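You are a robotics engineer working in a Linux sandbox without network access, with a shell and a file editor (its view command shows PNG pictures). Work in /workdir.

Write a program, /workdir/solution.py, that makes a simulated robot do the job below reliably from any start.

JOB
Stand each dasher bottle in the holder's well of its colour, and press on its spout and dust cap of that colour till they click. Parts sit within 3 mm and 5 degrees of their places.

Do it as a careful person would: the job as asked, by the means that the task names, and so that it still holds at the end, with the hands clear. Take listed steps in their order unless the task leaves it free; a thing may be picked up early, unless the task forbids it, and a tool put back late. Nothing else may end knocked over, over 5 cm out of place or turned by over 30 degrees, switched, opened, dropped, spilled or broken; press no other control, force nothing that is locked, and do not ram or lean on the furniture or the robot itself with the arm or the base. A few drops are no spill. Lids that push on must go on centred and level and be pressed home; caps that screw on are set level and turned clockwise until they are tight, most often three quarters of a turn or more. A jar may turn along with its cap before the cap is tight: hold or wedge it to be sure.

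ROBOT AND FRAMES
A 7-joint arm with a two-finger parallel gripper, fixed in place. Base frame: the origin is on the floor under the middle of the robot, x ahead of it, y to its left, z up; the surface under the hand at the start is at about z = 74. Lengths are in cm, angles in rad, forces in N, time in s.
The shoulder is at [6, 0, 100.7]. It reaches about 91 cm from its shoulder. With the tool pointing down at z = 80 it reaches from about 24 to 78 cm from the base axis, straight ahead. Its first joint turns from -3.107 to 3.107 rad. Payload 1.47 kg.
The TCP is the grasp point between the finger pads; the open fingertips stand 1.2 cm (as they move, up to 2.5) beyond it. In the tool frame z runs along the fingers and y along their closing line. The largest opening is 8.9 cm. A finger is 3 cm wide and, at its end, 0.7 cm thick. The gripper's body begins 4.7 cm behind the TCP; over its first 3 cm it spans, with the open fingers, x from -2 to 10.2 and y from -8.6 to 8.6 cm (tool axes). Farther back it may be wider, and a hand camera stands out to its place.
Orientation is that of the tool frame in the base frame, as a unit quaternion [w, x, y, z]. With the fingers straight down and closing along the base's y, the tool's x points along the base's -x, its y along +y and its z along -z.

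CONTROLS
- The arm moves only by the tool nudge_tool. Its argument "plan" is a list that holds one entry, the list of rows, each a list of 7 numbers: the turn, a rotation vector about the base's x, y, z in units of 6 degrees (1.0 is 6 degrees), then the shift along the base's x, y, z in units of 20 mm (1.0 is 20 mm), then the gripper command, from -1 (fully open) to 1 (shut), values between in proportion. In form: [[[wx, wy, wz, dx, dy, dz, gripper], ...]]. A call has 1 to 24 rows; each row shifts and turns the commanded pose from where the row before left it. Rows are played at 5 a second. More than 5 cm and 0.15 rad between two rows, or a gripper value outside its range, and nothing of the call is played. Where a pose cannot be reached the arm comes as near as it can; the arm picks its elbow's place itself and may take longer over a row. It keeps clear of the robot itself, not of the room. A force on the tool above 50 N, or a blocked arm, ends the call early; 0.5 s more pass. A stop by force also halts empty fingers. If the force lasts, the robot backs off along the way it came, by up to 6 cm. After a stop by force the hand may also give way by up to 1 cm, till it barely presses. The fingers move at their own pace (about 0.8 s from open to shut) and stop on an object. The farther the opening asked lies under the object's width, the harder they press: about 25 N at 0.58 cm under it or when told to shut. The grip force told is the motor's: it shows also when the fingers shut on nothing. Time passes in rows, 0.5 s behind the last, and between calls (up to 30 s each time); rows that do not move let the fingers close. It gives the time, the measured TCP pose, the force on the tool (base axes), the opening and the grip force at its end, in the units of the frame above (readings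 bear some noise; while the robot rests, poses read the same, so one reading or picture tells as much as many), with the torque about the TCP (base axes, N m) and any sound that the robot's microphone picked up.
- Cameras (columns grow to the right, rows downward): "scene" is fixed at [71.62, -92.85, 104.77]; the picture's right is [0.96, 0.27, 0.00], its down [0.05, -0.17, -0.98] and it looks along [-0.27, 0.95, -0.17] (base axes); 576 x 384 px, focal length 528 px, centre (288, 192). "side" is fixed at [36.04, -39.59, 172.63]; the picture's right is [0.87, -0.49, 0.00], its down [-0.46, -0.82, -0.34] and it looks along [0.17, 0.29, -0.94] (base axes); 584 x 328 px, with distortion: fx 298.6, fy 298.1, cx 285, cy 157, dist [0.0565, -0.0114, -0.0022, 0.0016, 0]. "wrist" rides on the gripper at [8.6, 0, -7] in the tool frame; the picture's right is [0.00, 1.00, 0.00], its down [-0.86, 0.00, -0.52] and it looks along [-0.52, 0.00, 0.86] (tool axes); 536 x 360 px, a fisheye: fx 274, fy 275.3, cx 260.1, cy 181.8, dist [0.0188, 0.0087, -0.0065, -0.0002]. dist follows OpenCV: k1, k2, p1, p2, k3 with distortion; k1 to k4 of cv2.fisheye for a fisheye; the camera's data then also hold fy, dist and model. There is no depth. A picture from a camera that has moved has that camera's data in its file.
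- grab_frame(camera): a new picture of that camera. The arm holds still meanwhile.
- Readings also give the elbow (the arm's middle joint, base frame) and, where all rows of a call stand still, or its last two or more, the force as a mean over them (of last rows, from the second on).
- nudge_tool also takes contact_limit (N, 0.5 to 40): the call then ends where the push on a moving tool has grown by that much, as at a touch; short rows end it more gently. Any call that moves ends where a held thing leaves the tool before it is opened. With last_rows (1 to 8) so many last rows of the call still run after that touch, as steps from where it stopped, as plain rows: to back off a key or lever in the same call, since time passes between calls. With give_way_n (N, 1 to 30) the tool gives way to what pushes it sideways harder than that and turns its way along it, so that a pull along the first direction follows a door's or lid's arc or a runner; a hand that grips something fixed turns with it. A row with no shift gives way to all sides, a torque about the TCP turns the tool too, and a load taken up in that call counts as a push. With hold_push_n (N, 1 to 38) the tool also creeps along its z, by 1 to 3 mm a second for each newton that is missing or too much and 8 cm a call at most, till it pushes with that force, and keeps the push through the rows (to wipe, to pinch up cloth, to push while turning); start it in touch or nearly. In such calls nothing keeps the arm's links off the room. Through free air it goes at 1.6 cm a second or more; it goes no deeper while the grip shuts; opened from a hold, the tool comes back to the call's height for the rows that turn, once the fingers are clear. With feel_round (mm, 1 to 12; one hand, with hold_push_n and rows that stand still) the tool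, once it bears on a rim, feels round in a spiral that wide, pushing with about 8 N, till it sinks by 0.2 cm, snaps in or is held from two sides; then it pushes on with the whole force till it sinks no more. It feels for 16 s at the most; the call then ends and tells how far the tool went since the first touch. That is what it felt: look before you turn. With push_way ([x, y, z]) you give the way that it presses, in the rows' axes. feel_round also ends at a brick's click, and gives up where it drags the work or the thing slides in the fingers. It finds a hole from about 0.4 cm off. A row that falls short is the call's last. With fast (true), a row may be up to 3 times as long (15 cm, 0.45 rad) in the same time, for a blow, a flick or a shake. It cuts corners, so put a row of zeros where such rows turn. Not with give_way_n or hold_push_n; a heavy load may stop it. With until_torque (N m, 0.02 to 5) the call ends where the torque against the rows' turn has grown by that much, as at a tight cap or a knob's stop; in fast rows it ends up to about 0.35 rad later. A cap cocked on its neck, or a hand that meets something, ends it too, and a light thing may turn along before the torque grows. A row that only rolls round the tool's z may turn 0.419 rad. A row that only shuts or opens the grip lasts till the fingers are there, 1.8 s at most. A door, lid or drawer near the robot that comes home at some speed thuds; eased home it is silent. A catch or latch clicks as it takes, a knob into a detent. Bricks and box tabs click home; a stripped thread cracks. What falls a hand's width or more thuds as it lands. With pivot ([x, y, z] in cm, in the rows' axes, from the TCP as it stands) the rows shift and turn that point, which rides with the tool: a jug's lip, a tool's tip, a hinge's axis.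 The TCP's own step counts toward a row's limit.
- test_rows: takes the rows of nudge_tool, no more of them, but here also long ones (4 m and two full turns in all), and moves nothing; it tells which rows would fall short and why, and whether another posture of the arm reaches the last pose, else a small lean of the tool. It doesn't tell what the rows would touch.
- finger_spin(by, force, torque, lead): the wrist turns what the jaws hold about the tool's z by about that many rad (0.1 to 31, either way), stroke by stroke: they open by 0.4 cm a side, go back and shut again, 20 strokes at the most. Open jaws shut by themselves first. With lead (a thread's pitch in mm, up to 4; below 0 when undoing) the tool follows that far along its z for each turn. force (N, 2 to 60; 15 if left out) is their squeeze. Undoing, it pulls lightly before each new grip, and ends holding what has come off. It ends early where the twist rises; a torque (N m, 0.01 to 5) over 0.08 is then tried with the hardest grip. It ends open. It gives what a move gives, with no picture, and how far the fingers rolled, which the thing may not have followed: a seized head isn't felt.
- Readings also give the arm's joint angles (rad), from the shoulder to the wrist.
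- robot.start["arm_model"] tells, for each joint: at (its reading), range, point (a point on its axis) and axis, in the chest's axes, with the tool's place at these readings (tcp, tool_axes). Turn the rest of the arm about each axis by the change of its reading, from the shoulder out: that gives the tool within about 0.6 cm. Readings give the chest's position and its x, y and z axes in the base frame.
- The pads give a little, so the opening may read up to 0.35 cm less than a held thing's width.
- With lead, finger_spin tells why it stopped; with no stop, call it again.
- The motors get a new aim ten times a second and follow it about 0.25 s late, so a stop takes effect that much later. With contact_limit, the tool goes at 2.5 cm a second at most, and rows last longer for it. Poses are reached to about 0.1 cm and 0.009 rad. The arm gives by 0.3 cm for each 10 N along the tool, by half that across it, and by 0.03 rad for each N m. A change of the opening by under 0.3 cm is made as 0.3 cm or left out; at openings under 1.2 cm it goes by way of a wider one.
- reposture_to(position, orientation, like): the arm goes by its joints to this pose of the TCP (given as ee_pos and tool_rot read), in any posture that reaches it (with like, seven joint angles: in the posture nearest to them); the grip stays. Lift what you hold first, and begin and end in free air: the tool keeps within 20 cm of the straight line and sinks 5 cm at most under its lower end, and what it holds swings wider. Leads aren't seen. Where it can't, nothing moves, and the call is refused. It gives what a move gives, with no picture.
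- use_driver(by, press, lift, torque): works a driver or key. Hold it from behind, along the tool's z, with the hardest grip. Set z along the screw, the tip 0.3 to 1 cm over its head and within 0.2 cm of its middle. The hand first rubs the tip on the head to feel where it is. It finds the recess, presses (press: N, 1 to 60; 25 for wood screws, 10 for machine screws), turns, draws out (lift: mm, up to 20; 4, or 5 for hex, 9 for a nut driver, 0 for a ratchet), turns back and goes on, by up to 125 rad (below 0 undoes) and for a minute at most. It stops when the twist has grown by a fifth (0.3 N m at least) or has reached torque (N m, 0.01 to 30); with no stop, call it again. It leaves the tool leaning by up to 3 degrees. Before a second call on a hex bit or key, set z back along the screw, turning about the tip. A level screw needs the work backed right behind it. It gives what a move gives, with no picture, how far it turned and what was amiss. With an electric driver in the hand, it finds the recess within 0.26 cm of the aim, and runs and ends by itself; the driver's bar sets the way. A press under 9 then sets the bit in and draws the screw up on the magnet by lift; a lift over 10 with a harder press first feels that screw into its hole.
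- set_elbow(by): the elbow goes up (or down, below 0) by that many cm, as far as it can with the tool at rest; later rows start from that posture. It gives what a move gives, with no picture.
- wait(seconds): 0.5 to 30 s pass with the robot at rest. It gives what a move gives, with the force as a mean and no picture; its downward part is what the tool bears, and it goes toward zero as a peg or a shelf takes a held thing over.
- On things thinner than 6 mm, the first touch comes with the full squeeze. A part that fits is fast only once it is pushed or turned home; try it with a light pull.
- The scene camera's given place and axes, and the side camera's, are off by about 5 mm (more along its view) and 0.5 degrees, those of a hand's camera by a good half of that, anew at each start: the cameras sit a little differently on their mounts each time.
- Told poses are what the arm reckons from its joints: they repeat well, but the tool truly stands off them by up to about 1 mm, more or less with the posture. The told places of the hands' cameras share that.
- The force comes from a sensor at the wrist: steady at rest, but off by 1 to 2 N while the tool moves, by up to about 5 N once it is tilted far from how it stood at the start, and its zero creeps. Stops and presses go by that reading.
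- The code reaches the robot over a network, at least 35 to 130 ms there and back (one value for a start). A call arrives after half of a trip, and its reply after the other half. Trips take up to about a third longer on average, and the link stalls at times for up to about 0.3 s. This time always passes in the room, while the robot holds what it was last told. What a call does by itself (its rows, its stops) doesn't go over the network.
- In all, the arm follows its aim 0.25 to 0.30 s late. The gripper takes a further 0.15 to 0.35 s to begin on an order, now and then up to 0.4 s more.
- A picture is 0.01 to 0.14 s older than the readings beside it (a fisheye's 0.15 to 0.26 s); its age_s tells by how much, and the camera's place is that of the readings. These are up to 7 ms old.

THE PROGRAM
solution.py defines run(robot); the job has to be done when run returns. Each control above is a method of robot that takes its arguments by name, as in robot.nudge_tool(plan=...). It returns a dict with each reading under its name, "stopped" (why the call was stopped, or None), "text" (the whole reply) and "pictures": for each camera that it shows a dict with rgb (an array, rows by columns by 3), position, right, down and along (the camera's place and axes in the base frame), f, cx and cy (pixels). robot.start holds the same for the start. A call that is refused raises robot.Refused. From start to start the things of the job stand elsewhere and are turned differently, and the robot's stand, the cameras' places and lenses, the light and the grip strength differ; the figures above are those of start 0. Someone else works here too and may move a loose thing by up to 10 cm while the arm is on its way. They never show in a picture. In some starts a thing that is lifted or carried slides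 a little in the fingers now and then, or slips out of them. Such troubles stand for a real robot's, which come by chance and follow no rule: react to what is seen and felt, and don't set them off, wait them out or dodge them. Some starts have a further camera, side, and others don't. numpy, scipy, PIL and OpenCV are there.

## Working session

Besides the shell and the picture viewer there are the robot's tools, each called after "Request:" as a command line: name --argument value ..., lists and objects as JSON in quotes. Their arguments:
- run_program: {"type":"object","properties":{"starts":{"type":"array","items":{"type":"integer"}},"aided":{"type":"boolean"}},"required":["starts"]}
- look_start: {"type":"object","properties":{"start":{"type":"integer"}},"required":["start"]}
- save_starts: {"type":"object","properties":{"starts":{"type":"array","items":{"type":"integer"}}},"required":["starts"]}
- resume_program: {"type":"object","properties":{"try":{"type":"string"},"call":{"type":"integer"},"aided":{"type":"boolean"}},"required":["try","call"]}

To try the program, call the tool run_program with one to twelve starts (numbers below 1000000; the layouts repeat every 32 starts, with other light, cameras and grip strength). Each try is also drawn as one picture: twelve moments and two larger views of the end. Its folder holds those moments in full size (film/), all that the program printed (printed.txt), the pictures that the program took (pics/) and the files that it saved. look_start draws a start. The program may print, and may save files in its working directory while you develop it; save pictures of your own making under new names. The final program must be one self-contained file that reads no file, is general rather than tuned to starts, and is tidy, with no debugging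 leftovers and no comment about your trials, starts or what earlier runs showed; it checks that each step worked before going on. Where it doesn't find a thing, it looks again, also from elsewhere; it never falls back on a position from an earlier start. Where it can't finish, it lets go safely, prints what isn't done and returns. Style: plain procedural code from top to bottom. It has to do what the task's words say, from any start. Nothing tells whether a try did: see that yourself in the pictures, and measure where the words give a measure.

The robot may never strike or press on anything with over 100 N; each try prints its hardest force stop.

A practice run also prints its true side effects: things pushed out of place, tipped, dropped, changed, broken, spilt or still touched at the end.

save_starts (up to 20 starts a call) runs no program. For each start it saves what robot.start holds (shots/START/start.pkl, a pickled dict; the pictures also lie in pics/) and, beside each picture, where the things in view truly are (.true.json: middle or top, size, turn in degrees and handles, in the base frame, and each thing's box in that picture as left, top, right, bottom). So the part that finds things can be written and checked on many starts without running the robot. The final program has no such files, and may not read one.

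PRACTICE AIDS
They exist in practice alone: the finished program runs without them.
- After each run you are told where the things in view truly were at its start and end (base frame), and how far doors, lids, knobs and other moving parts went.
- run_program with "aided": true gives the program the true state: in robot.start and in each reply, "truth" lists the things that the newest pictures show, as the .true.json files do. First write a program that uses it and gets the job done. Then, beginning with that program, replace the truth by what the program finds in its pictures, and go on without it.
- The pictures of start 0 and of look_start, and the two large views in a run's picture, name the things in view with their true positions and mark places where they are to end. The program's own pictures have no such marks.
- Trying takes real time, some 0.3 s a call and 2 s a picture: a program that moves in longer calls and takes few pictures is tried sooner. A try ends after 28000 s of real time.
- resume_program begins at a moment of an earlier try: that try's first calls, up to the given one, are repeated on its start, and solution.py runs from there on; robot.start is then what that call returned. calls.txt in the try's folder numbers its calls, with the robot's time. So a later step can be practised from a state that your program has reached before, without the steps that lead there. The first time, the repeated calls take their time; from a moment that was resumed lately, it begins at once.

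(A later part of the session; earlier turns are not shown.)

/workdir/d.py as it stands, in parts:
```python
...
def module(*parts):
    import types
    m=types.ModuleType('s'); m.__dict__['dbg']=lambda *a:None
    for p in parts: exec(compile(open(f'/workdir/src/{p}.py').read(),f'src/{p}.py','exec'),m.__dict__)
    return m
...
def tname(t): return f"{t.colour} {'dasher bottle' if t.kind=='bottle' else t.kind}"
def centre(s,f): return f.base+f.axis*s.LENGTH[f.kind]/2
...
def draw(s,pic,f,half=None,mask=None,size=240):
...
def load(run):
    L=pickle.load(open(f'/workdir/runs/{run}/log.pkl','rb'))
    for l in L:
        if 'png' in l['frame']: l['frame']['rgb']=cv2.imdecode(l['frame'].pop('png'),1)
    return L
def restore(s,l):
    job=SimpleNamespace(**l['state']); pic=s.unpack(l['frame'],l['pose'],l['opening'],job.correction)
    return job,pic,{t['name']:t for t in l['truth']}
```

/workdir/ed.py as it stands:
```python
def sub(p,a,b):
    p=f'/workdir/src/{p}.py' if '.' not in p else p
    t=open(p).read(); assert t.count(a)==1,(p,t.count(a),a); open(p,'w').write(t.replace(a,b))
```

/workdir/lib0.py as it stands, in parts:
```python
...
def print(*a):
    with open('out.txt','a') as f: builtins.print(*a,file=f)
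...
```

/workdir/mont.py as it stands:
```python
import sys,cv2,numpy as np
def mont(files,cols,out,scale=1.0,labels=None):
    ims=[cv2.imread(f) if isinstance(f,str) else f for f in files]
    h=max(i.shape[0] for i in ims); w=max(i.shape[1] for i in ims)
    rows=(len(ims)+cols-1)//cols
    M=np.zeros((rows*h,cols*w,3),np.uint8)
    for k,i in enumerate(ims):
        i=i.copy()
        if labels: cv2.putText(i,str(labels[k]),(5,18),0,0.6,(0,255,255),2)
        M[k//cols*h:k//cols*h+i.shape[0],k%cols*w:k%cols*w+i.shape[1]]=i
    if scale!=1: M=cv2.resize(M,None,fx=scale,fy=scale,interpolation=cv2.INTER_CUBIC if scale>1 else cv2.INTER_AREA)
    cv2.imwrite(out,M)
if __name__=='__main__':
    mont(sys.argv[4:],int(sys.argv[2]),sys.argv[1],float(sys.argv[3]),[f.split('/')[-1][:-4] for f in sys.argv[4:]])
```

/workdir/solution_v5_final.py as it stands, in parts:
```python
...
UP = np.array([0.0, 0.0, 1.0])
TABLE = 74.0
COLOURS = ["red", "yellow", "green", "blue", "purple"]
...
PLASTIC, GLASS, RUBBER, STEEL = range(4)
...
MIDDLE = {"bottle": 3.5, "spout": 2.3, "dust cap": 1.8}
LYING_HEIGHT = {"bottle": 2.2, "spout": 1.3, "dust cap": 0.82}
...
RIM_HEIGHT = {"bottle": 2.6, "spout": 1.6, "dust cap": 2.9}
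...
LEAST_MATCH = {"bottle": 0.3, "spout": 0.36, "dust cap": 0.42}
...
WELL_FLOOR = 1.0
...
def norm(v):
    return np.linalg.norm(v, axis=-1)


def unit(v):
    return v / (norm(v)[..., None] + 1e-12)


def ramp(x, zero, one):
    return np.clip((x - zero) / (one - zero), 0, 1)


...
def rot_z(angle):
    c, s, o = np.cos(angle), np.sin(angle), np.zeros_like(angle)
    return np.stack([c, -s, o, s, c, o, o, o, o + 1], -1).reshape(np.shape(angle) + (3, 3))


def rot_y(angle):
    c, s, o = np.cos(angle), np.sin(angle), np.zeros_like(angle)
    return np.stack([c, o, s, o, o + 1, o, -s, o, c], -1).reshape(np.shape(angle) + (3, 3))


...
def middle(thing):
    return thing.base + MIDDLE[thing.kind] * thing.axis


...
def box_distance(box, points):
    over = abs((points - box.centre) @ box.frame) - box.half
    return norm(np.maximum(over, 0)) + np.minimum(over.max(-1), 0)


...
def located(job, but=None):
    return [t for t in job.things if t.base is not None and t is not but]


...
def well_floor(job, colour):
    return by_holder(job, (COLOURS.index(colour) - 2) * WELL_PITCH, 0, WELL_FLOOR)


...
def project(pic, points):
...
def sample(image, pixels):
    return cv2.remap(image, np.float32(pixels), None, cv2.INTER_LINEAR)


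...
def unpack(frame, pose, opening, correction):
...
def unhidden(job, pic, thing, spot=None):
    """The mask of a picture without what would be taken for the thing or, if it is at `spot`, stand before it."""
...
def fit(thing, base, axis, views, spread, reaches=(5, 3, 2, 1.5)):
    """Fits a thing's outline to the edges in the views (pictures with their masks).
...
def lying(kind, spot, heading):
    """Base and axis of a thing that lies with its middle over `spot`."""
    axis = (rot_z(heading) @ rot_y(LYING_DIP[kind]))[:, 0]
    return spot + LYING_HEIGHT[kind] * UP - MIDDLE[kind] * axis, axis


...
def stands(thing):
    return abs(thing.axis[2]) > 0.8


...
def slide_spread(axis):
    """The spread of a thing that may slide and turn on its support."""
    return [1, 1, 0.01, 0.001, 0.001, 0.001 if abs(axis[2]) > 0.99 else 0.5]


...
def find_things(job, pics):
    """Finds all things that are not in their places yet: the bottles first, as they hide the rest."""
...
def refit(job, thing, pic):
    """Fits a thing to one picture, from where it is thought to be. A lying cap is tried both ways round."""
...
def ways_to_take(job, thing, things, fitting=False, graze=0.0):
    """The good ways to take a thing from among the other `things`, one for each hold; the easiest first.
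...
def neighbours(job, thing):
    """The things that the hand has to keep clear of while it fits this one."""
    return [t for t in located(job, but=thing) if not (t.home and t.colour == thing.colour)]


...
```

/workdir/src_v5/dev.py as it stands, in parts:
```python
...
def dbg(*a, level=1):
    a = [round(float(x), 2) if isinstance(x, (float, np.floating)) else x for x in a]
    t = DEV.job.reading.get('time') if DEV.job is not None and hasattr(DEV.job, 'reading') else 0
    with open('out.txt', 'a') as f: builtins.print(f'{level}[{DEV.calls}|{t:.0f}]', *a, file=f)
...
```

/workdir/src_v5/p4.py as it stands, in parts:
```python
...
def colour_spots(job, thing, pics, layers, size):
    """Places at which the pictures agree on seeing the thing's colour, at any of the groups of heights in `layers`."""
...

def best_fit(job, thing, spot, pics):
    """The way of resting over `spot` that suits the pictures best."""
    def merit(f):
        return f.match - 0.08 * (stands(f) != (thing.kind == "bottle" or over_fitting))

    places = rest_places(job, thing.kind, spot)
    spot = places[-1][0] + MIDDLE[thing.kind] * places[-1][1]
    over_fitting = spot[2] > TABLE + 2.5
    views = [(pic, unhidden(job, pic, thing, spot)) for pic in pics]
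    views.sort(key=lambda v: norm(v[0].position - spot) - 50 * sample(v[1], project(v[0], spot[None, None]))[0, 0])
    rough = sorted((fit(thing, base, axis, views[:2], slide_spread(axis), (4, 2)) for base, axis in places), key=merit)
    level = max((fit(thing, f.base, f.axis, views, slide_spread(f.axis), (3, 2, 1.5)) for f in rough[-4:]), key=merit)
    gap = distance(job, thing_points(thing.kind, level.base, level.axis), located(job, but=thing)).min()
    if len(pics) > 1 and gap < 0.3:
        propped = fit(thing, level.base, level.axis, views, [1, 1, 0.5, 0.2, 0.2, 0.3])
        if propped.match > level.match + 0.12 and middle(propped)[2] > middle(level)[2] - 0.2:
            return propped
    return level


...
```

```bash
cd /workdir; export OMP_NUM_THREADS=1; cat > w2.py <<'EOF'
from d import *
s=module('p1','p2','p3','p4','p5','p6')
ims=[];labs=[]; margins=[]
for f in sorted(glob.glob('runs/01[89]*/log.pkl')+glob.glob('runs/02*/log.pkl')):
    run=f.split('/')[1]; L=pickle.load(open(f,'rb'))
    for i,l in enumerate(L):
        if not l.get('tag'): continue
        t=l['state']['things'][l['tag'][1]]
        if t.kind!='dust cap' or s.stands(t): continue
        l['frame']['rgb']=cv2.imdecode(l['frame'].pop('png'),1)
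        job,pic,T=restore(s,l); t=job.things[l['tag'][1]]
        views=[(pic,s.unhidden(job,pic,t,s.middle(t)))]; o=t.axis*[-1,-1,1]
        a=s.fit(t,t.base,t.axis,views,s.slide_spread(t.axis)); b=s.fit(t,s.middle(t)-1.8*o,o,views,s.slide_spread(o))
        margins.append((l['tag'][0],a.match-b.match,a.match))
        if b.match>a.match+0.0 and b.match>0.35:
            print(run,i,l['tag'][0],t.colour,round(a.match,2),round(b.match,2)); ims+=[draw(s,pic,a,size=150),draw(s,pic,b,size=150)]; labs+=[f'{run[4:]} {i}',l['tag'][0]]
for k in ('inspect','hover'):
    m=np.array([x[1] for x in margins if x[0]==k and x[2]>0.35]); print(k,len(m),np.percentile(m,[0,2,5,10,25,50,75]))
mont(ims,8,'v/w2.png',labels=labs)
EOF
timeout 550 python3 w2.py
```

```text
018_start36 44 inspect green 0.56 0.64
018_start36 45 hover green 0.51 0.56
018_start46 12 hover green 0.51 0.66
022_start78 12 hover green 0.66 0.71
023_start68 38 inspect green 0.56 0.66
023_start82 41 hover blue 0.46 0.47
026_start25 83 inspect green 0.62 0.69
026_start29 43 inspect yellow 0.56 0.59
026_start29 44 hover yellow 0.54 0.67
026_start29 50 inspect yellow 0.58 0.59
inspect 295 [-0.1   0.02  0.07  0.09  0.14  0.17  0.18]
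hover 286 [-0.15  0.03  0.07  0.1   0.14  0.18  0.25]
```

View /workdir/v/w2.png

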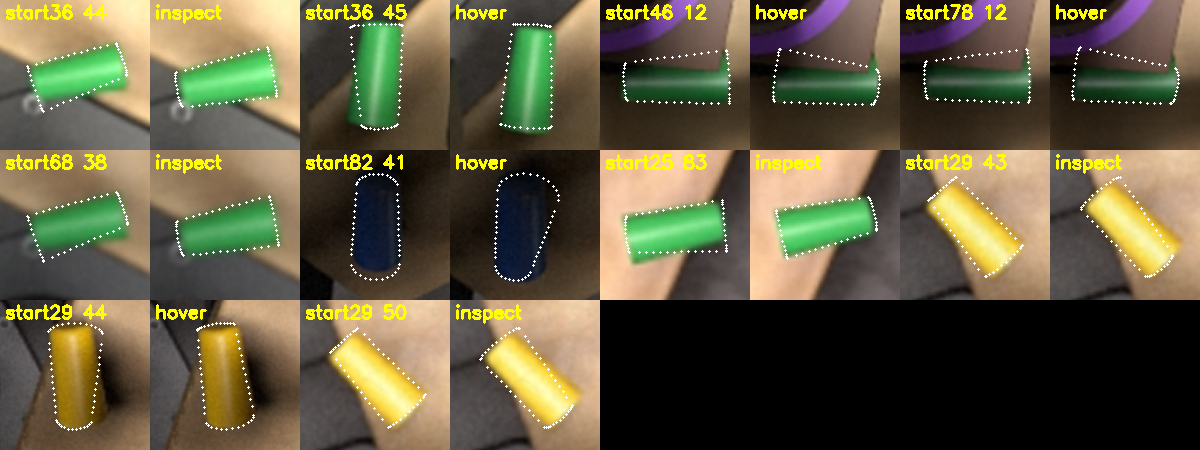

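```bash
cd /workdir; cat > /tmp/e4.py <<'EOF'
import sys; sys.path.insert(0,'/workdir')
from ed import sub
sub('p5', 'for way in ways_to_take(job, thing, neighbours(job, thing), fitting=True):', 'for way in ways_to_take(job, thing, located(job, but=thing), fitting=True):')
sub('p1', 'WELL_FLOOR = 1.0\n', 'WELL_FLOOR = 1.0\nWELL_RADIUS = 2.35\n')
sub('p1', '''(3.9, 0.6, 0, 1.3), (3.05, 6.1, 90, 1.3), (2.3, 1.4, 90, 2.0),
              (2.3, 2.6, 20, 2.2)''', '''(3.9, 0.6, 0, 1.3), (3.05, 6.1, 90, 1.3), (4.9, 0.55, 0, 1.8),
              (2.3, 1.4, 90, 2.0), (2.3, 2.6, 20, 2.2)''')
sub('p1', '''def arm_gap(job, q, things):''', '''def nearest_well(job, point):
    return min((well_floor(job, colour) for colour in COLOURS), key=lambda floor: norm(floor - point))


def ground_under(job, point):
    """The height of the table, or of the top of the holder or the block if the point is over one of them."""
    for name, box in job.fittings.items():
        if name != "board" and box_distance(box, np.append(point[:2], box.centre[2])) < -0.5:
            return box.centre[2] + box.half[2]
    return TABLE


def arm_gap(job, q, things):''')
sub('p4', '''def rest_places(job, kind, spot):
    """Ways in which a thing may rest with its middle over `spot`: pairs of base and axis."""
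    ground = sunk = TABLE
    for name, box in job.fittings.items():
        if name != "board" and box_distance(box, np.append(spot[:2], box.centre[2])) < -0.5:
            ground, sunk = box.centre[2] + box.half[2], TABLE + WELL_FLOOR
    places''', '''def tipped(floor, heading, tilt):
    """Base and axis of a spout that has tipped over in a well, till its collar or its tube met the wall."""
    s, c = np.sin(tilt), np.cos(tilt)
    reach = max(3.0 * s + 1.3 * c, ((RIM_HEIGHT["bottle"] - 0.62 * s) * s + 0.27) / c)
    return floor + rot_z(heading) @ [WELL_RADIUS - reach, 0, 0.62 * s], rot_z(heading) @ [s, 0, c]


def rest_places(job, kind, spot):
    """Ways in which a thing may rest with its middle over `spot`: pairs of base and axis."""
    ground, well = ground_under(job, spot), nearest_well(job, spot)
    sunk = min(ground, well[2])
    places''')
sub('p4', '''    return places + [lying(kind''', '''    if kind == "spout" and norm((spot - well)[:2]) < WELL_RADIUS:
        places += [tipped(well, heading, tilt) for heading in np.arange(12) * np.pi / 6 for tilt in (0.65, 0.98)]
    return places + [lying(kind''')
sub('p4', '''def slide_spread(axis):''', '''def in_holder(job, thing):
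    return box_distance(job.fittings["holder"], middle(thing) - UP) < -0.3


def is_borne(job, thing):
    """False for a part that would hang in the air over a well, or stick in the holder's wood."""
    over_well = norm((middle(thing) - nearest_well(job, middle(thing)))[:2]) < WELL_RADIUS - 0.5
    return thing.kind == "bottle" or over_well == in_holder(job, thing)


def slide_spread(axis):''')
sub('p4', '''        return f.match - 0.08 * (stands(f) != (thing.kind == "bottle" or over_fitting))

    places = rest_places(job, thing.kind, spot)
    spot = places[-1][0] + MIDDLE[thing.kind] * places[-1][1]
    over_fitting = spot[2] > TABLE + 2.5
''', '''        unusual = (abs(f.axis[2]) > 0.95) != (thing.kind == "bottle" or ground > TABLE)
        return f.match - 0.08 * unusual - 0.3 * (not is_borne(job, f))

    places, ground = rest_places(job, thing.kind, spot), ground_under(job, spot)
    spot = np.append(spot[:2], ground + LYING_HEIGHT[thing.kind])
''')
sub('p4', 'def fit(thing, base, axis, views, spread, reaches=(5, 3, 2, 1.5)):', 'def fit(job, thing, base, axis, views, spread, reaches=(5, 3, 2, 1.5)):')
sub('p4', '''            coloured = stuff == PLASTIC
''', '''            coloured = stuff == PLASTIC
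            buried = ~coloured & (box_distance(job.fittings["holder"], points) < -0.3)
''')
sub('p4', '''sample(mask, pixels[None])[0] > 0.99])''', '''(sample(mask, pixels[None])[0] > 0.99) & ~buried])''')
sub('p4', '''    rough = sorted((fit(thing, base, axis, views[:2], slide_spread(axis), (4, 2)) for base, axis in places), key=merit)
    level = max((fit(thing, f.base, f.axis, views, slide_spread(f.axis), (3, 2, 1.5)) for f in rough[-4:]), key=merit)
''', '''    rough = [fit(job, thing, base, axis, views[:2], slide_spread(axis), (4, 2)) for base, axis in places]
    fine = [fit(job, thing, f.base, f.axis, views, slide_spread(f.axis), (3, 2, 1.5))
            for f in sorted(rough, key=merit)[-4:]]
    level = max(fine, key=merit)
''')
sub('p4', 'propped = fit(thing,', 'propped = fit(job, thing,')
sub('p4', 'fits = [fit(thing, base', 'fits = [fit(job, thing, base')
sub('p6', '''    if seen.match < LEAST_MATCH[thing.kind] + 0.1:
''', '''    if seen.match < LEAST_MATCH[thing.kind] + 0.1 and ground_under(job, centre) == TABLE:
''')
EOF
python3 /tmp/e4.py; cat > w3.py <<'EOF'
"""spouts in wells: survey, inspect and hover from logs"""
from d import *
import copy
s=module('p1','p2','p3','p4','p5','p6'); norm=s.norm
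runs=sys.argv[1:] or [f.split('/')[1] for f in sorted(glob.glob('runs/01[789]*/log.pkl')+glob.glob('runs/02*/log.pkl'))]
ims=[]
for run in runs:
    L=pickle.load(open(f'runs/{run}/log.pkl','rb'))
    first=next(i for i,l in enumerate(L) if l.get('tag')); T={t['name']:t for t in L[first]['truth']}
    odd=[n for n,t in T.items() if 'spout' in n and 'block' not in n and t['centre'][2]>76.5]
    if not odd: continue
    L=load(run); job=SimpleNamespace(**copy.deepcopy(L[first]['state']))
    up=lambda l: s.unpack(l['frame'],l['pose'],l['opening'],job.correction)
    pics=[up(l) for l in L[first-9+2:first]] if first==9 else [up(l) for l in L[first-7:first]]
    pics=pics[:5]
    t0=time.time(); s.find_things(job,pics); dt=time.time()-t0
    errs=[norm(centre(s,t)-T[tname(t)]['centre']) if t.base is not None else 99 for t in job.things if tname(t) in T]
    for n in odd:
        k,t=next((k,t) for k,t in enumerate(job.things) if tname(t)==n)
        out=f"{run} {n[:6]} {dt:.0f}s worst {max(errs):.1f} survey {t.match:.2f} e{centre(s,t)-T[n]['centre']} tilt {np.degrees(np.arccos(t.axis[2])):.0f}/{T[n]['tilt']}"
        for tag in ('inspect','hover'):
            l=next((l for l in L if l.get('tag')==(tag,k)),None)
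            if l is None: continue
            j2=SimpleNamespace(**l['state']); j2.things[k]=t; p=up(l); f=s.refit(j2,t,p); out+=f" | {tag[:3]} {f.match:.2f} e{(centre(s,f)-T[n]['centre'])[:2]}"
            ims.append(draw(s,p,f,size=150,half=int(274/norm(t.base-p.position)*4)))
        print(out,flush=True)
mont(ims,8,'v/w3.png')
EOF
export OMP_NUM_THREADS=1; timeout 570 python3 w3.py
```

```text
017_start17 red sp 17s worst 0.2 survey 0.58 e[-0.06 -0.02 -0.05] tilt 0/0 | ins 0.44 e[ 0.09 -0.01] | hov 0.50 e[ 0.1  -0.08]
017_start8 yellow 18s worst 0.7 survey 0.58 e[ 0.22  0.03 -0.05] tilt 0/0 | ins 0.56 e[0.26 0.08] | hov 0.39 e[ 0.19 -0.03]
017_start8 purple 18s worst 0.7 survey 0.61 e[ 0.57 -0.17 -0.3 ] tilt 37/0 | ins 0.00 e[ 0.57 -0.17] | hov 0.38 e[ 0.37 -0.47]
018_start33 purple 17s worst 0.3 survey 0.64 e[-0.06  0.01 -0.05] tilt 0/0 | ins 0.56 e[-0.06  0.08] | hov 0.47 e[-0.09  0.03]
018_start35 green  20s worst 0.4 survey 0.62 e[ 0.02  0.01 -0.05] tilt 0/0 | ins 0.78 e[0.13 0.14] | hov 0.59 e[0.05 0.09]
018_start42 green  19s worst 0.2 survey 0.68 e[-0.05 -0.12 -0.05] tilt 0/0 | ins 0.78 e[-0.07 -0.09] | hov 0.53 e[-0.01 -0.08]
019_start40 yellow 21s worst 0.5 survey 0.58 e[-0.02  0.09 -0.05] tilt 0/0 | ins 0.51 e[-0.    0.05] | hov 0.47 e[-0.09 -0.07]
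019_start40 purple 21s worst 0.5 survey 0.57 e[ 0.23 -0.35 -0.3 ] tilt 37/0 | ins 0.00 e[ 0.23 -0.35] | hov 0.49 e[ 0.17 -0.57]
019_start47 blue s 20s worst 0.3 survey 0.38 e[ 0.2  -0.05  0.15] tilt 0/0 | ins 0.35 e[ 0.15 -0.09] | hov 0.40 e[-0.05  0.11]
019_start49 red sp 17s worst 0.2 survey 0.48 e[-0.17 -0.13 -0.05] tilt 0/0 | ins 0.45 e[ 0.04 -0.13] | hov 0.57 e[-0.09 -0.01]
022_start67 green  18s worst 0.3 survey 0.68 e[-0.02  0.01 -0.05] tilt 0/0 | ins 0.81 e[0.01 0.03] | hov 0.57 e[-0.01  0.02]
023_start65 purple 19s worst 0.2 survey 0.61 e[ 0.02 -0.07 -0.05] tilt 0/0 | ins 0.51 e[-0.02 -0.03] | hov 0.52 e[ 0.09 -0.03]
023_start72 yellow 20s worst 0.4 survey 0.62 e[-0.   -0.15 -0.05] tilt 0/0 | ins 0.63 e[ 0.03 -0.04] | hov 0.48 e[-0.07 -0.21]
023_start72 purple 20s worst 0.4 survey 0.58 e[-0.02 -0.12 -0.05] tilt 0/0 | ins 0.00 e[-0.02 -0.12] | hov 0.59 e[-0.04 -0.08]
023_start74 green  19s worst 0.3 survey 0.65 e[-0.04 -0.05 -0.05] tilt 0/0 | ins 0.67 e[-0.02 -0.02] | hov 0.55 e[-0.03 -0.06]
023_start79 blue s 20s worst 0.3 survey 0.46 e[0.08 0.04 0.15] tilt 0/0 | ins 0.56 e[0.05 0.23] | hov 0.41 e[0.11 0.17]
026_start24 blue s 19s worst 0.3 survey 0.60 e[-0.05 -0.   -0.05] tilt 0/0 | ins 0.45 e[-0.11  0.02] | hov 0.54 e[-0.03 -0.03]
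026_start25 red sp 19s worst 1.3 survey 0.60 e[ 0.86 -0.71  0.6 ] tilt 37/56 | ins 0.49 e[ 0.82 -0.7 ] | hov 0.33 e[ 0.58 -0.72]
026_start29 green  19s worst 0.6 survey 0.72 e[-0.23 -0.5   0.22] tilt 38/0 | ins 0.55 e[-0.18 -0.4 ] | hov 0.47 e[-0.5  -0.41]
```

View /workdir/v/w3.png

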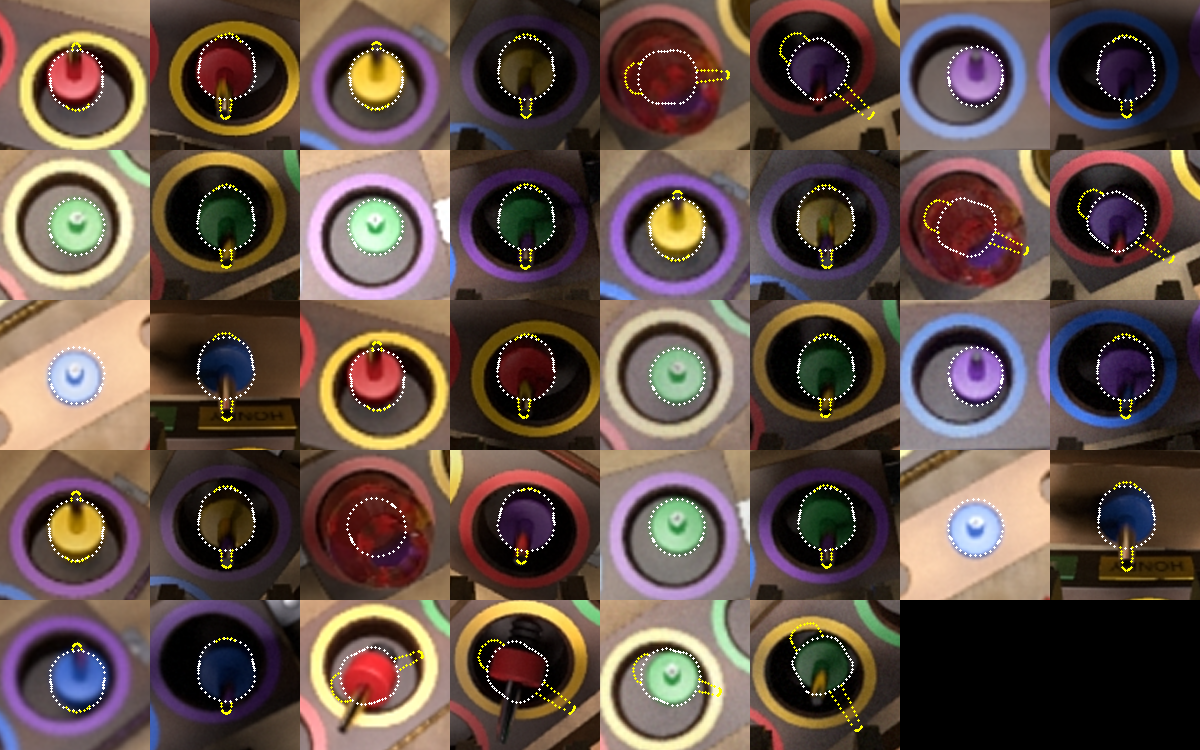

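```bash
cd /workdir; cat > w4.py <<'EOF'
"""cache of the cases with spouts over fittings"""
from d import *
import copy
s=module('p1','p2','p3','p4','p5','p6'); norm=s.norm
import os
C=pickle.load(open('wells.pkl','rb')) if os.path.exists('wells.pkl') else {}
for f in sorted(glob.glob('runs/01[789]*/log.pkl')+glob.glob('runs/0[2-9]*/log.pkl')):
    run=f.split('/')[1]
    if run in C: continue
    C[run]=[]
    L=pickle.load(open(f,'rb'))
    first=next((i for i,l in enumerate(L) if l.get('tag')),None)
    if first is None: continue
    T={t['name']:t for t in L[first]['truth']}
    job=SimpleNamespace(**L[first]['state'])
    for k,t in enumerate(job.things):
        if t.kind=='spout' and tname(t) in T and T[tname(t)]['centre'][2]>76.5:
            keep=lambda l:{x:l[x] for x in ('frame','pose','opening')}
            C[run].append(dict(state=L[first]['state'],k=k,truth=T[tname(t)],survey=[keep(l) for l in L[first-7:first]],
                close={tag:keep(l) for tag in ('inspect','hover') for l in L[::-1] if l.get('tag')==(tag,k) and {t['name']:t for t in l['truth']}[tname(t)]['centre']==T[tname(t)]['centre']}))
pickle.dump(C,open('wells.pkl','wb')); print(sum(map(len,C.values())))
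EOF
cat > wl.py <<'EOF'
from d import *
import copy
def cases(s):
    for run,cs in pickle.load(open('wells.pkl','rb')).items():
        for c in cs:
            job=SimpleNamespace(**copy.deepcopy(c['state']))
            def up(l):
                fr=dict(l['frame']); fr['rgb']=cv2.imdecode(fr.pop('png'),1); return s.unpack(fr,l['pose'],l['opening'],job.correction)
            yield run,job,job.things[c['k']],c['truth'],[up(l) for l in c['survey']],{k:up(l) for k,l in c['close'].items()}
EOF
cat > w5.py <<'EOF'
from wl import *
s=module('p1','p2','p3','p4','p5','p6'); norm,unit,UP=s.norm,s.unit,s.UP
def tube(views,centre,axes):
    tot,wt=0,0.3
    for pic,mask in views:
        pts=centre+axes[:,None]*np.linspace(1.3,3.5,8)[:,None]
        side=unit(np.cross(axes,centre-pic.position))[:,None]*0.55
        mid,l,r=(s.project(pic,pts+k*side) for k in (0,1,-1))
        light=np.log(cv2.GaussianBlur(pic.rgb.astype(np.float32)/255,(0,0),0.7)+np.float32(0.08))
        m,a,b=(s.sample(light,p) for p in (mid,l,r))
        v=np.minimum(np.minimum((a-m).max(2),(b-m).max(2)),0.35).clip(0)/0.35
        w=s.sample(mask,mid); tot=tot+(v*w).mean(1); wt=wt+w.mean(1)
    return tot/wt
H,TT=np.meshgrid(np.radians(np.arange(0,360,10)),np.radians([0,10,20,30,40,50,60,70]))
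axes=(s.rot_z(H.ravel())@s.rot_y(TT.ravel()))[:,:,2]
for run,job,t,T,sv,cl in cases(s):
    c=np.array(T['centre']); c=c-0.75*(UP if T['tilt']<5 else np.array([-0.79,0.26,0.56]))
    views=[(p,s.unhidden(job,p,t,c)) for p in sv[:5]]
    sc=tube(views,c,axes).reshape(H.shape)
    print(run,t.colour[:3],T['tilt'],sc.max(1),np.degrees(H[0,sc.argmax(1)])[3:].round())
EOF
export OMP_NUM_THREADS=1; python3 w4.py; timeout 570 python3 w5.py
```

```text
19
017_start17 red 0 [0.82 0.68 0.38 0.21 0.22 0.19 0.2  0.21] [330. 110. 110. 110. 110.]
017_start8 yel 0 [0.71 0.59 0.33 0.2  0.17 0.16 0.15 0.18] [210. 350. 150. 160. 160.]
017_start8 pur 0 [0.4  0.5  0.38 0.35 0.2  0.16 0.13 0.11] [ 10. 340. 280. 280.   0.]
018_start33 pur 0 [0.7  0.65 0.32 0.2  0.14 0.13 0.13 0.13] [160. 350. 340. 340. 290.]
018_start35 gre 0 [0.58 0.59 0.48 0.26 0.13 0.13 0.13 0.12] [ 20. 270. 250. 320. 100.]
018_start42 gre 0 [0.74 0.56 0.4  0.25 0.14 0.14 0.14 0.14] [120. 300.  70. 210. 160.]
019_start40 yel 0 [0.79 0.5  0.43 0.21 0.14 0.13 0.14 0.13] [160. 340. 340. 150.  20.]
019_start40 pur 0 [0.67 0.4  0.34 0.21 0.16 0.12 0.17 0.17] [340. 270. 270.   0.   0.]
019_start47 blu 0 [0.78 0.56 0.4  0.25 0.21 0.17 0.15 0.18] [220. 220. 220. 220. 170.]
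019_start49 red 0 [0.81 0.66 0.39 0.22 0.23 0.2  0.2  0.2 ] [330. 110. 110. 110. 110.]
022_start67 gre 0 [0.69 0.55 0.41 0.17 0.11 0.12 0.12 0.12] [ 20. 230. 220.  20.  20.]
023_start65 pur 0 [0.78 0.59 0.3  0.15 0.17 0.16 0.16 0.17] [290. 290. 290. 340. 340.]
023_start72 yel 0 [0.65 0.58 0.36 0.2  0.14 0.14 0.13 0.14] [210. 330. 340. 340.  20.]
023_start72 pur 0 [0.66 0.46 0.32 0.25 0.16 0.14 0.14 0.13] [340. 270. 270.   0.   0.]
023_start74 gre 0 [0.72 0.48 0.28 0.24 0.14 0.14 0.15 0.13] [120. 350.  70. 110. 160.]
023_start79 blu 0 [0.74 0.53 0.44 0.21 0.18 0.17 0.15 0.17] [210. 210.  20. 170. 170.]
026_start24 blu 0 [0.67 0.5  0.22 0.15 0.1  0.1  0.13 0.11] [200. 290.  50. 200. 160.]
026_start25 red 56 [0.07 0.28 0.37 0.42 0.53 0.69 0.66 0.49] [180. 170. 170. 170. 160.]
026_start29 gre 0 [0.64 0.51 0.29 0.21 0.11 0.16 0.15 0.14] [270. 110. 310. 300. 300.]
```

```bash
cd /workdir; cat > /tmp/e5.py <<'EOF'
import sys; sys.path.insert(0,'/workdir')
from ed import sub
t=open('/workdir/src/p4.py').read()
a=t.index('def tipped('); b=t.index('def rest_places(')
open('/workdir/src/p4.py','w').write(t[:a]+t[b:])
sub('p4', '''    if kind == "spout" and norm((spot - well)[:2]) < WELL_RADIUS:
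        places += [tipped(well, heading, tilt) for heading in np.arange(12) * np.pi / 6 for tilt in (0.65, 0.98)]
''', '')
sub('p4', '''    ground, well = ground_under(job, spot), nearest_well(job, spot)
    sunk = min(ground, well[2])
''', '''    ground = ground_under(job, spot)
    sunk = min(ground, TABLE + WELL_FLOOR)
''')
sub('p4', '''        unusual = (abs(f.axis[2]) > 0.95) != (thing.kind == "bottle" or ground > TABLE)
''', '''        unusual = stands(f) != (thing.kind == "bottle" or ground > TABLE)
''')
sub('p4', '''def best_fit(job, thing, spot, pics):''', '''def tube_match(views, bases, axes):
    """How much of a dark line the views show along the tubes of spouts with these bases and axes."""
    total, weight = 0, 0.3
    for pic, mask in views:
        line = bases[:, None] + axes[:, None] * np.linspace(3.6, 5.8, 8)[:, None]
        aside = 0.55 * unit(np.cross(axes, bases - pic.position))[:, None]
        left, tube, right = (sample(pic.maps["dark"], project(pic, line + k * aside)) for k in (-1, 0, 1))
        seen = sample(mask, project(pic, line))
        total = total + (seen * ramp(tube - np.maximum(left, right), 0, 0.25)).mean(1)
        weight = weight + seen.mean(1)
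    return total / weight


def fit_in_well(job, thing, standing, views):
    """The fit of a spout in a well. It may have tipped over against the rim, which only its tube tells."""
    headings, tilts = (np.radians(a.ravel()) for a in np.meshgrid(np.arange(0, 360, 6), np.arange(26, 64, 3)))
    axes, floor = (rot_z(headings) @ rot_y(tilts))[:, :, 2], nearest_well(job, standing.base)
    tipped = standing
    for _ in range(2):
        bases = middle(tipped) - MIDDLE["spout"] * axes
        bases[:, 2] = floor[2] + 0.62 * np.sin(tilts)
        over_rim = bases + axes * (job.place[2] + 0.25 - bases[:, 2:]) / axes[:, 2:]
        i = (tube_match(views, bases, axes) - (norm((over_rim - floor)[:, :2]) > WELL_RADIUS)).argmax()
        tipped = fit(job, thing, bases[i], axes[i], views, slide_spread(UP), (3, 2, 1.5))
    upright, leaning = tube_match(views, np.stack([standing.base, tipped.base]), np.stack([UP, tipped.axis]))
    dbg('tube', upright, leaning, standing.match, tipped.match, np.degrees(tilts[i]), np.degrees(headings[i]))  #DBG
    return tipped if leaning > upright + 0.1 else standing


def best_fit(job, thing, spot, pics):''')
sub('p4', '''    level = max(fine, key=merit)
''', '''    level = max(fine, key=merit)
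    if thing.kind == "spout" and in_holder(job, level):
        return fit_in_well(job, thing, level, views)
''')
EOF
python3 /tmp/e5.py; cat > w6.py <<'EOF'
from wl import *
s=module('p1','p2','p3','p4','p5','p6'); norm,unit,UP=s.norm,s.unit,s.UP
D=[]; s.dbg=lambda *a,**k:D.append(np.array(a[1:])) if a[0]=='tube' else None
ims=[]
for run,job,t,T,sv,cl in cases(s):
    if sys.argv[1:] and not any(a in run for a in sys.argv[1:]): continue
    spots=s.colour_spots(job,t,sv,[(1.1,), (2.4,), (3.6,), (4.8,)],1.6); spot=min(spots,key=lambda p:norm((p-T['centre'])[:2]))
    D.clear(); f=s.best_fit(job,t,spot,sv); t.base,t.axis=f.base,f.axis
    out=f"{run[4:]} {t.colour[:3]} {f.match:.2f} e{centre(s,f)-T['centre']} tilt {np.degrees(np.arccos(f.axis[2])):.0f}/{T['tilt']} {D and D[0]}"
    for tag,p in cl.items():
        g=s.refit(job,t,p); out+=f" | {tag[:3]} {g.match:.2f} e{(centre(s,g)-T['centre'])[:2]}"
        if T['tilt']>5: ims.append(draw(s,p,g,size=200,half=int(274/norm(t.base-p.position)*4)))
    print(out,flush=True)
mont(ims,6,'v/w3.png')
EOF
export OMP_NUM_THREADS=1; timeout 570 python3 w6.py
```

```text
start17 red 0.58 e[ 0.06 -0.02 -0.05] tilt 0/0 [  0.76   0.3    0.58   0.51  26.   294.  ] | ins 0.44 e[ 0.09 -0.01] | hov 0.50 e[ 0.1  -0.08]
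start8 yel 0.58 e[ 0.24  0.03 -0.05] tilt 0/0 [  0.77   0.28   0.58   0.49  26.   204.  ] | ins 0.56 e[0.26 0.08] | hov 0.39 e[ 0.19 -0.03]
start8 pur 0.64 e[ 0.23  0.01 -0.05] tilt 0/0 [  0.64   0.3    0.64   0.59  26.   354.  ] | hov 0.43 e[0.19 0.12]
start33 pur 0.63 e[-0.07  0.01 -0.05] tilt 0/0 [  0.75   0.31   0.63   0.52  26.   156.  ] | ins 0.56 e[-0.06  0.08] | hov 0.47 e[-0.09  0.03]
start35 gre 0.66 e[ 0.07  0.12 -0.05] tilt 0/0 [  0.63   0.28   0.66   0.63  26.   336.  ] | ins 0.78 e[0.13 0.14] | hov 0.59 e[0.06 0.09]
start42 gre 0.67 e[-0.05 -0.11 -0.05] tilt 0/0 [  0.76   0.16   0.67   0.54  26.   156.  ] | ins 0.78 e[-0.07 -0.09] | hov 0.53 e[-0.01 -0.08]
start40 yel 0.59 e[-0.01  0.08 -0.05] tilt 0/0 [  0.79   0.27   0.59   0.52  26.   198.  ] | ins 0.51 e[-0.    0.05] | hov 0.47 e[-0.09 -0.07]
start40 pur 0.58 e[-0.14 -0.01 -0.05] tilt 0/0 [  0.63   0.28   0.58   0.59  26.   342.  ] | hov 0.46 e[-0.06 -0.06]
start47 blu 0.38 e[ 0.18 -0.18  0.15] tilt 0/0 [] | ins 0.35 e[ 0.15 -0.09] | hov 0.40 e[-0.05  0.11]
start49 red 0.49 e[ 0.1  -0.14 -0.05] tilt 0/0 [  0.73   0.28   0.49   0.45  26.   294.  ] | ins 0.45 e[ 0.05 -0.13] | hov 0.57 e[-0.09 -0.01]
start67 gre 0.69 e[-0.01  0.02 -0.05] tilt 0/0 [  0.63   0.31   0.69   0.63  26.   336.  ] | ins 0.81 e[0.01 0.03] | hov 0.56 e[-0.01  0.03]
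start65 pur 0.59 e[ 0.01 -0.09 -0.05] tilt 0/0 [  0.76   0.29   0.59   0.48  26.   162.  ] | ins 0.51 e[-0.02 -0.03] | hov 0.52 e[ 0.09 -0.03]
start72 yel 0.64 e[ 0.06 -0.14 -0.05] tilt 0/0 [  0.8    0.28   0.64   0.54  26.   198.  ] | ins 0.63 e[ 0.03 -0.04] | hov 0.48 e[-0.07 -0.21]
start72 pur 0.60 e[-0.02 -0.09 -0.05] tilt 0/0 [  0.66   0.32   0.6    0.59  26.   348.  ] | hov 0.59 e[-0.04 -0.08]
start74 gre 0.64 e[-0.03 -0.05 -0.05] tilt 0/0 [  0.7    0.25   0.64   0.57  29.   156.  ] | ins 0.67 e[-0.02 -0.02] | hov 0.55 e[-0.03 -0.06]
start79 blu 0.49 e[0.05 0.02 0.15] tilt 0/0 [] | ins 0.56 e[0.05 0.23] | hov 0.41 e[0.11 0.18]
start24 blu 0.62 e[-0.05  0.01 -0.05] tilt 0/0 [  0.67   0.19   0.62   0.56  29.   192.  ] | ins 0.45 e[-0.11  0.02] | hov 0.54 e[-0.03 -0.03]
start25 red 0.47 e[ 0.11 -0.22  0.02] tilt 56/56 [  0.11   0.72   0.5    0.47  56.   162.  ] | ins 0.53 e[ 0.17 -0.15] | hov 0.53 e[ 0.06 -0.09]
start29 gre 0.63 e[-0.14  0.   -0.05] tilt 0/0 [  0.61   0.27   0.63   0.6   26.   288.  ] | ins 0.71 e[-0.16 -0.06] | hov 0.51 e[-0.25  0.02]
```

View /workdir/v/w3.png

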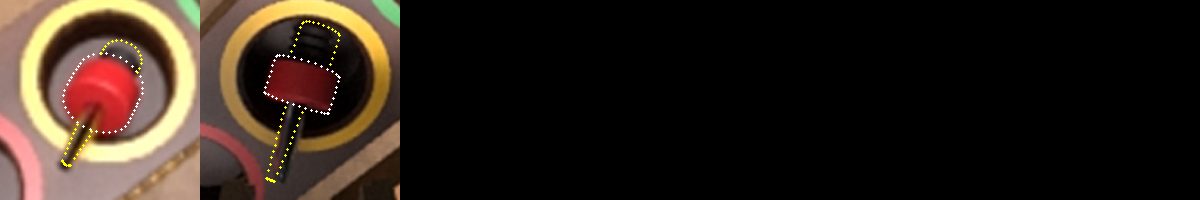

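```bash
cd /workdir; python3 - <<'EOF'
import glob,re,numpy as np,collections
V=collections.defaultdict(list); miss=[]
for f in sorted(glob.glob('runs/01[789]*/out.txt')+glob.glob('runs/02*/out.txt')):
    l=next((l for l in open(f) if 'SURVEY' in l),None)
    if not l: continue
    for n,m,e in re.findall(r'(\w\w):(\.\d+|MISSING)(?:e([\d.]+))?',l):
        if m=='MISSING': miss.append((f.split('/')[1],n)); continue
        V[n[1]].append((float(m),float(e or 0),f.split('/')[1],n))
for k,v in V.items():
    v.sort(); print(k,len(v),np.percentile([x[0] for x in v],[1,5,25,50]).round(2),[(x[0],x[1],x[2][4:],x[3]) for x in v[:9]]); print('   err',[(x[1],x[2][4:],x[3]) for x in sorted(v,key=lambda x:-x[1])[:5]])
print(miss)
EOF
```

```text
b 235 [0.5  0.54 0.61 0.67] [(0.49, 0.3, 'start51', 'yb'), (0.5, 0.1, 'start67', 'yb'), (0.5, 0.1, 'start83', 'yb'), (0.5, 0.1, 'start73', 'yb'), (0.5, 0.2, 'start73', 'bb'), (0.5, 0.4, 'start8', 'yb'), (0.51, 0.2, 'start41', 'yb'), (0.52, 0.1, 'start35', 'yb'), (0.53, 0.1, 'start38', 'yb')]
   err [(0.4, 'start8', 'yb'), (0.4, 'start43', 'gb'), (0.4, 'start8', 'pb'), (0.4, 'start39', 'bb'), (0.4, 'start43', 'yb')]
s 235 [0.43 0.49 0.57 0.62] [(0.38, 0.3, 'start47', 'bs'), (0.4, 0.2, 'start51', 'bs'), (0.42, 0.2, 'start24', 'ps'), (0.44, 0.1, 'start42', 'bs'), (0.45, 0.3, 'start19', 'bs'), (0.46, 0.1, 'start64', 'bs'), (0.46, 0.2, 'start79', 'bs'), (0.47, 0.1, 'start74', 'bs'), (0.47, 0.4, 'start43', 'bs')]
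   err [(1.2, 'start25', 'rs'), (0.5, 'start5', 'bs'), (0.5, 'start43', 'ys'), (0.4, 'start43', 'bs'), (0.4, 'start35', 'bs')]
d 235 [0.59 0.67 0.73 0.77] [(0.49, 0.1, 'start36', 'pd'), (0.51, 0.1, 'start68', 'pd'), (0.58, 0.1, 'start64', 'bd'), (0.62, 0.3, 'start64', 'gd'), (0.63, 0.2, 'start46', 'gd'), (0.63, 0.2, 'start43', 'bd'), (0.63, 0.3, 'start51', 'bd'), (0.64, 0.1, 'start51', 'pd'), (0.65, 0.2, 'start50', 'gd')]
   err [(0.4, 'start45', 'pd'), (0.4, 'start43', 'rd'), (0.3, 'start64', 'gd'), (0.3, 'start51', 'bd'), (0.3, 'start64', 'pd')]
[]
```

```bash
cd /workdir; cat > w7.py <<'EOF'
"""true and false spout fits in the first surveys: match and tube"""
from d import *
import copy
s=module('p1','p2','p3','p4','p5','p6'); norm=s.norm; s.dbg=lambda *a,**k:None
runs=[f.split('/')[1] for f in sorted(glob.glob('runs/01[789]*/log.pkl')+glob.glob('runs/02*/log.pkl'))][int(sys.argv[1])::2]
R=[]
for run in runs:
    L=pickle.load(open(f'runs/{run}/log.pkl','rb'))
    first=next(i for i,l in enumerate(L) if l.get('tag')); T={t['name']:t for t in L[first]['truth']}
    job=SimpleNamespace(**L[first]['state'])
    def up(l):
        fr=dict(l['frame']); fr['rgb']=cv2.imdecode(fr.pop('png'),1); return s.unpack(fr,l['pose'],l['opening'],job.correction)
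    pics=[up(l) for l in L[first-7:first-2]]
    for t in job.things:
        if t.kind!='bottle': t.base=None
    for t in job.things:
        if t.kind!='spout' or tname(t) not in T: continue
        for spot in s.colour_spots(job,t,pics,[(1.1,), (2.4,), (3.6,), (4.8,)],1.6):
            f=s.best_fit(job,t,spot,pics); views=[(p,s.unhidden(job,p,t,s.middle(f))) for p in pics]
            tube=s.tube_match(views,f.base[None],f.axis[None])[0]
            R.append((run,t.colour,f.match,tube,norm(centre(s,f)-T[tname(t)]['centre']),norm(s.middle(f)-T[t.colour+' dust cap']['centre']) if t.colour+' dust cap' in T else 9,f.axis[2]))
    pickle.dump(R,open(f'/tmp/w7_{sys.argv[1]}.pkl','wb'))
EOF
export OMP_NUM_THREADS=1; timeout 560 python3 w7.py 0 & timeout 560 python3 w7.py 1; wait; python3 - <<'EOF'
import pickle,numpy as np
R=sum((pickle.load(open(f'/tmp/w7_{i}.pkl','rb')) for i in (0,1)),[])
print(len({r[0] for r in R}))
for name,sel in (('true',[r for r in R if r[4]<0.8]),('cap',[r for r in R if r[4]>=0.8 and r[5]<2]),('dup',[r for r in R if 0.8<=r[4]<3 and r[5]>=2]),('other',[r for r in R if r[4]>=3 and r[5]>=2])):
    a=np.array([r[2:4] for r in sel]); print(name,len(a))
    if not len(a): continue
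    print('  match',np.percentile(a[:,0],[0,1,5,50,95,99,100]).round(2),'tube',np.percentile(a[:,1],[0,1,5,50,95,99,100]).round(2),'comb',np.percentile(0.75*a[:,0]+0.25*a[:,1],[0,1,5,50,95,99,100]).round(2))
    print('  ',[(r[0][4:],r[1],round(r[2],2),round(r[3],2)) for r in sorted(sel,key=lambda r:r[2]*(1 if name=='true' else -1))[:6]])
EOF
```

```text
47
true 305
  match [0.11 0.14 0.44 0.62 0.73 0.76 0.77] tube [0.   0.   0.05 0.61 0.9  0.93 0.93] comb [0.09 0.18 0.37 0.61 0.76 0.77 0.78]
   [('start51', 'blue', np.float64(0.11), np.float32(0.02)), ('start19', 'blue', np.float64(0.12), np.float32(0.0)), ('start83', 'blue', np.float64(0.13), np.float32(0.02)), ('start42', 'purple', np.float64(0.14), np.float32(0.3)), ('start35', 'purple', np.float64(0.15), np.float32(0.31)), ('start35', 'red', np.float64(0.31), np.float32(0.28))]
cap 535
  match [0.09 0.16 0.17 0.3  0.37 0.41 0.45] tube [0.   0.   0.   0.01 0.1  0.4  0.6 ] comb [0.07 0.12 0.14 0.23 0.28 0.31 0.34]
   [('start75', 'blue', np.float64(0.45), np.float32(0.0)), ('start78', 'green', np.float64(0.44), np.float32(0.0)), ('start79', 'blue', np.float64(0.43), np.float32(0.0)), ('start43', 'blue', np.float64(0.42), np.float32(0.01)), ('start47', 'blue', np.float64(0.42), np.float32(0.01)), ('start78', 'green', np.float64(0.41), np.float32(0.0))]
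dup 71
  match [0.03 0.03 0.12 0.29 0.47 0.54 0.54] tube [0.   0.   0.   0.02 0.24 0.3  0.33] comb [0.03 0.05 0.1  0.22 0.38 0.43 0.43]
   [('start78', 'red', np.float64(0.54), np.float32(0.12)), ('start64', 'yellow', np.float64(0.54), np.float32(0.1)), ('start32', 'yellow', np.float64(0.5), np.float32(0.0)), ('start50', 'purple', np.float64(0.48), np.float32(0.05)), ('start72', 'red', np.float64(0.46), np.float32(0.13)), ('start38', 'purple', np.float64(0.46), np.float32(0.04))]
other 26
  match [0.   0.   0.01 0.08 0.27 0.3  0.3 ] tube [0.   0.   0.   0.03 0.55 0.57 0.57] comb [0.   0.   0.01 0.11 0.24 0.25 0.25]
   [('start65', 'yellow', np.float64(0.3), np.float32(0.0)), ('start17', 'blue', np.float64(0.28), np.float32(0.02)), ('start17', 'purple', np.float64(0.25), np.float32(0.0)), ('start49', 'purple', np.float64(0.23), np.float32(0.0)), ('start48', 'blue', np.float64(0.23), np.float32(0.0)), ('start75', 'red', np.float64(0.21), np.float32(0.31))]
```

```bash
cd /workdir; python3 - <<'EOF'
import pickle,numpy as np
R=sum((pickle.load(open(f'/tmp/w7_{i}.pkl','rb')) for i in (0,1)),[])
B={}
for r in R:
    if r[4]<0.8 and r[2]>B.get(r[:2],(0,0,0))[2]: B[r[:2]]=r
a=sorted(B.values(),key=lambda r:r[2]); print(len(a))
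print([(r[0][4:],r[1][:3],round(float(r[2]),2),round(float(r[3]),2)) for r in a[:22]])
a=sorted(B.values(),key=lambda r:r[3]); print([(r[0][4:],r[1][:3],round(float(r[2]),2),round(float(r[3]),2)) for r in a[:22]])
EOF
```

```text
235
[('start47', 'blu', 0.38, 0.53), ('start51', 'blu', 0.4, 0.54), ('start24', 'pur', 0.42, 0.16), ('start42', 'blu', 0.44, 0.24), ('start19', 'blu', 0.45, 0.41), ('start64', 'blu', 0.46, 0.26), ('start79', 'blu', 0.46, 0.44), ('start25', 'red', 0.46, 0.69), ('start43', 'blu', 0.47, 0.56), ('start74', 'blu', 0.47, 0.22), ('start5', 'pur', 0.48, 0.45), ('start49', 'red', 0.48, 0.72), ('start24', 'gre', 0.49, 0.04), ('start35', 'blu', 0.49, 0.19), ('start67', 'blu', 0.49, 0.13), ('start34', 'blu', 0.5, 0.43), ('start5', 'blu', 0.5, 0.24), ('start8', 'blu', 0.5, 0.36), ('start49', 'pur', 0.5, 0.12), ('start17', 'pur', 0.51, 0.22), ('start2', 'blu', 0.51, 0.36), ('start64', 'pur', 0.51, 0.91)]
[('start24', 'gre', 0.49, 0.04), ('start19', 'gre', 0.6, 0.04), ('start51', 'gre', 0.56, 0.05), ('start83', 'gre', 0.58, 0.1), ('start49', 'pur', 0.5, 0.12), ('start67', 'blu', 0.49, 0.13), ('start24', 'pur', 0.42, 0.16), ('start35', 'red', 0.61, 0.17), ('start35', 'blu', 0.49, 0.19), ('start67', 'red', 0.64, 0.19), ('start17', 'pur', 0.51, 0.22), ('start47', 'red', 0.64, 0.22), ('start74', 'blu', 0.47, 0.22), ('start42', 'blu', 0.44, 0.24), ('start5', 'blu', 0.5, 0.24), ('start64', 'blu', 0.46, 0.26), ('start50', 'yel', 0.59, 0.28), ('start47', 'yel', 0.65, 0.28), ('start37', 'blu', 0.52, 0.28), ('start24', 'red', 0.53, 0.29), ('start79', 'yel', 0.65, 0.3), ('start32', 'blu', 0.58, 0.32)]
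```

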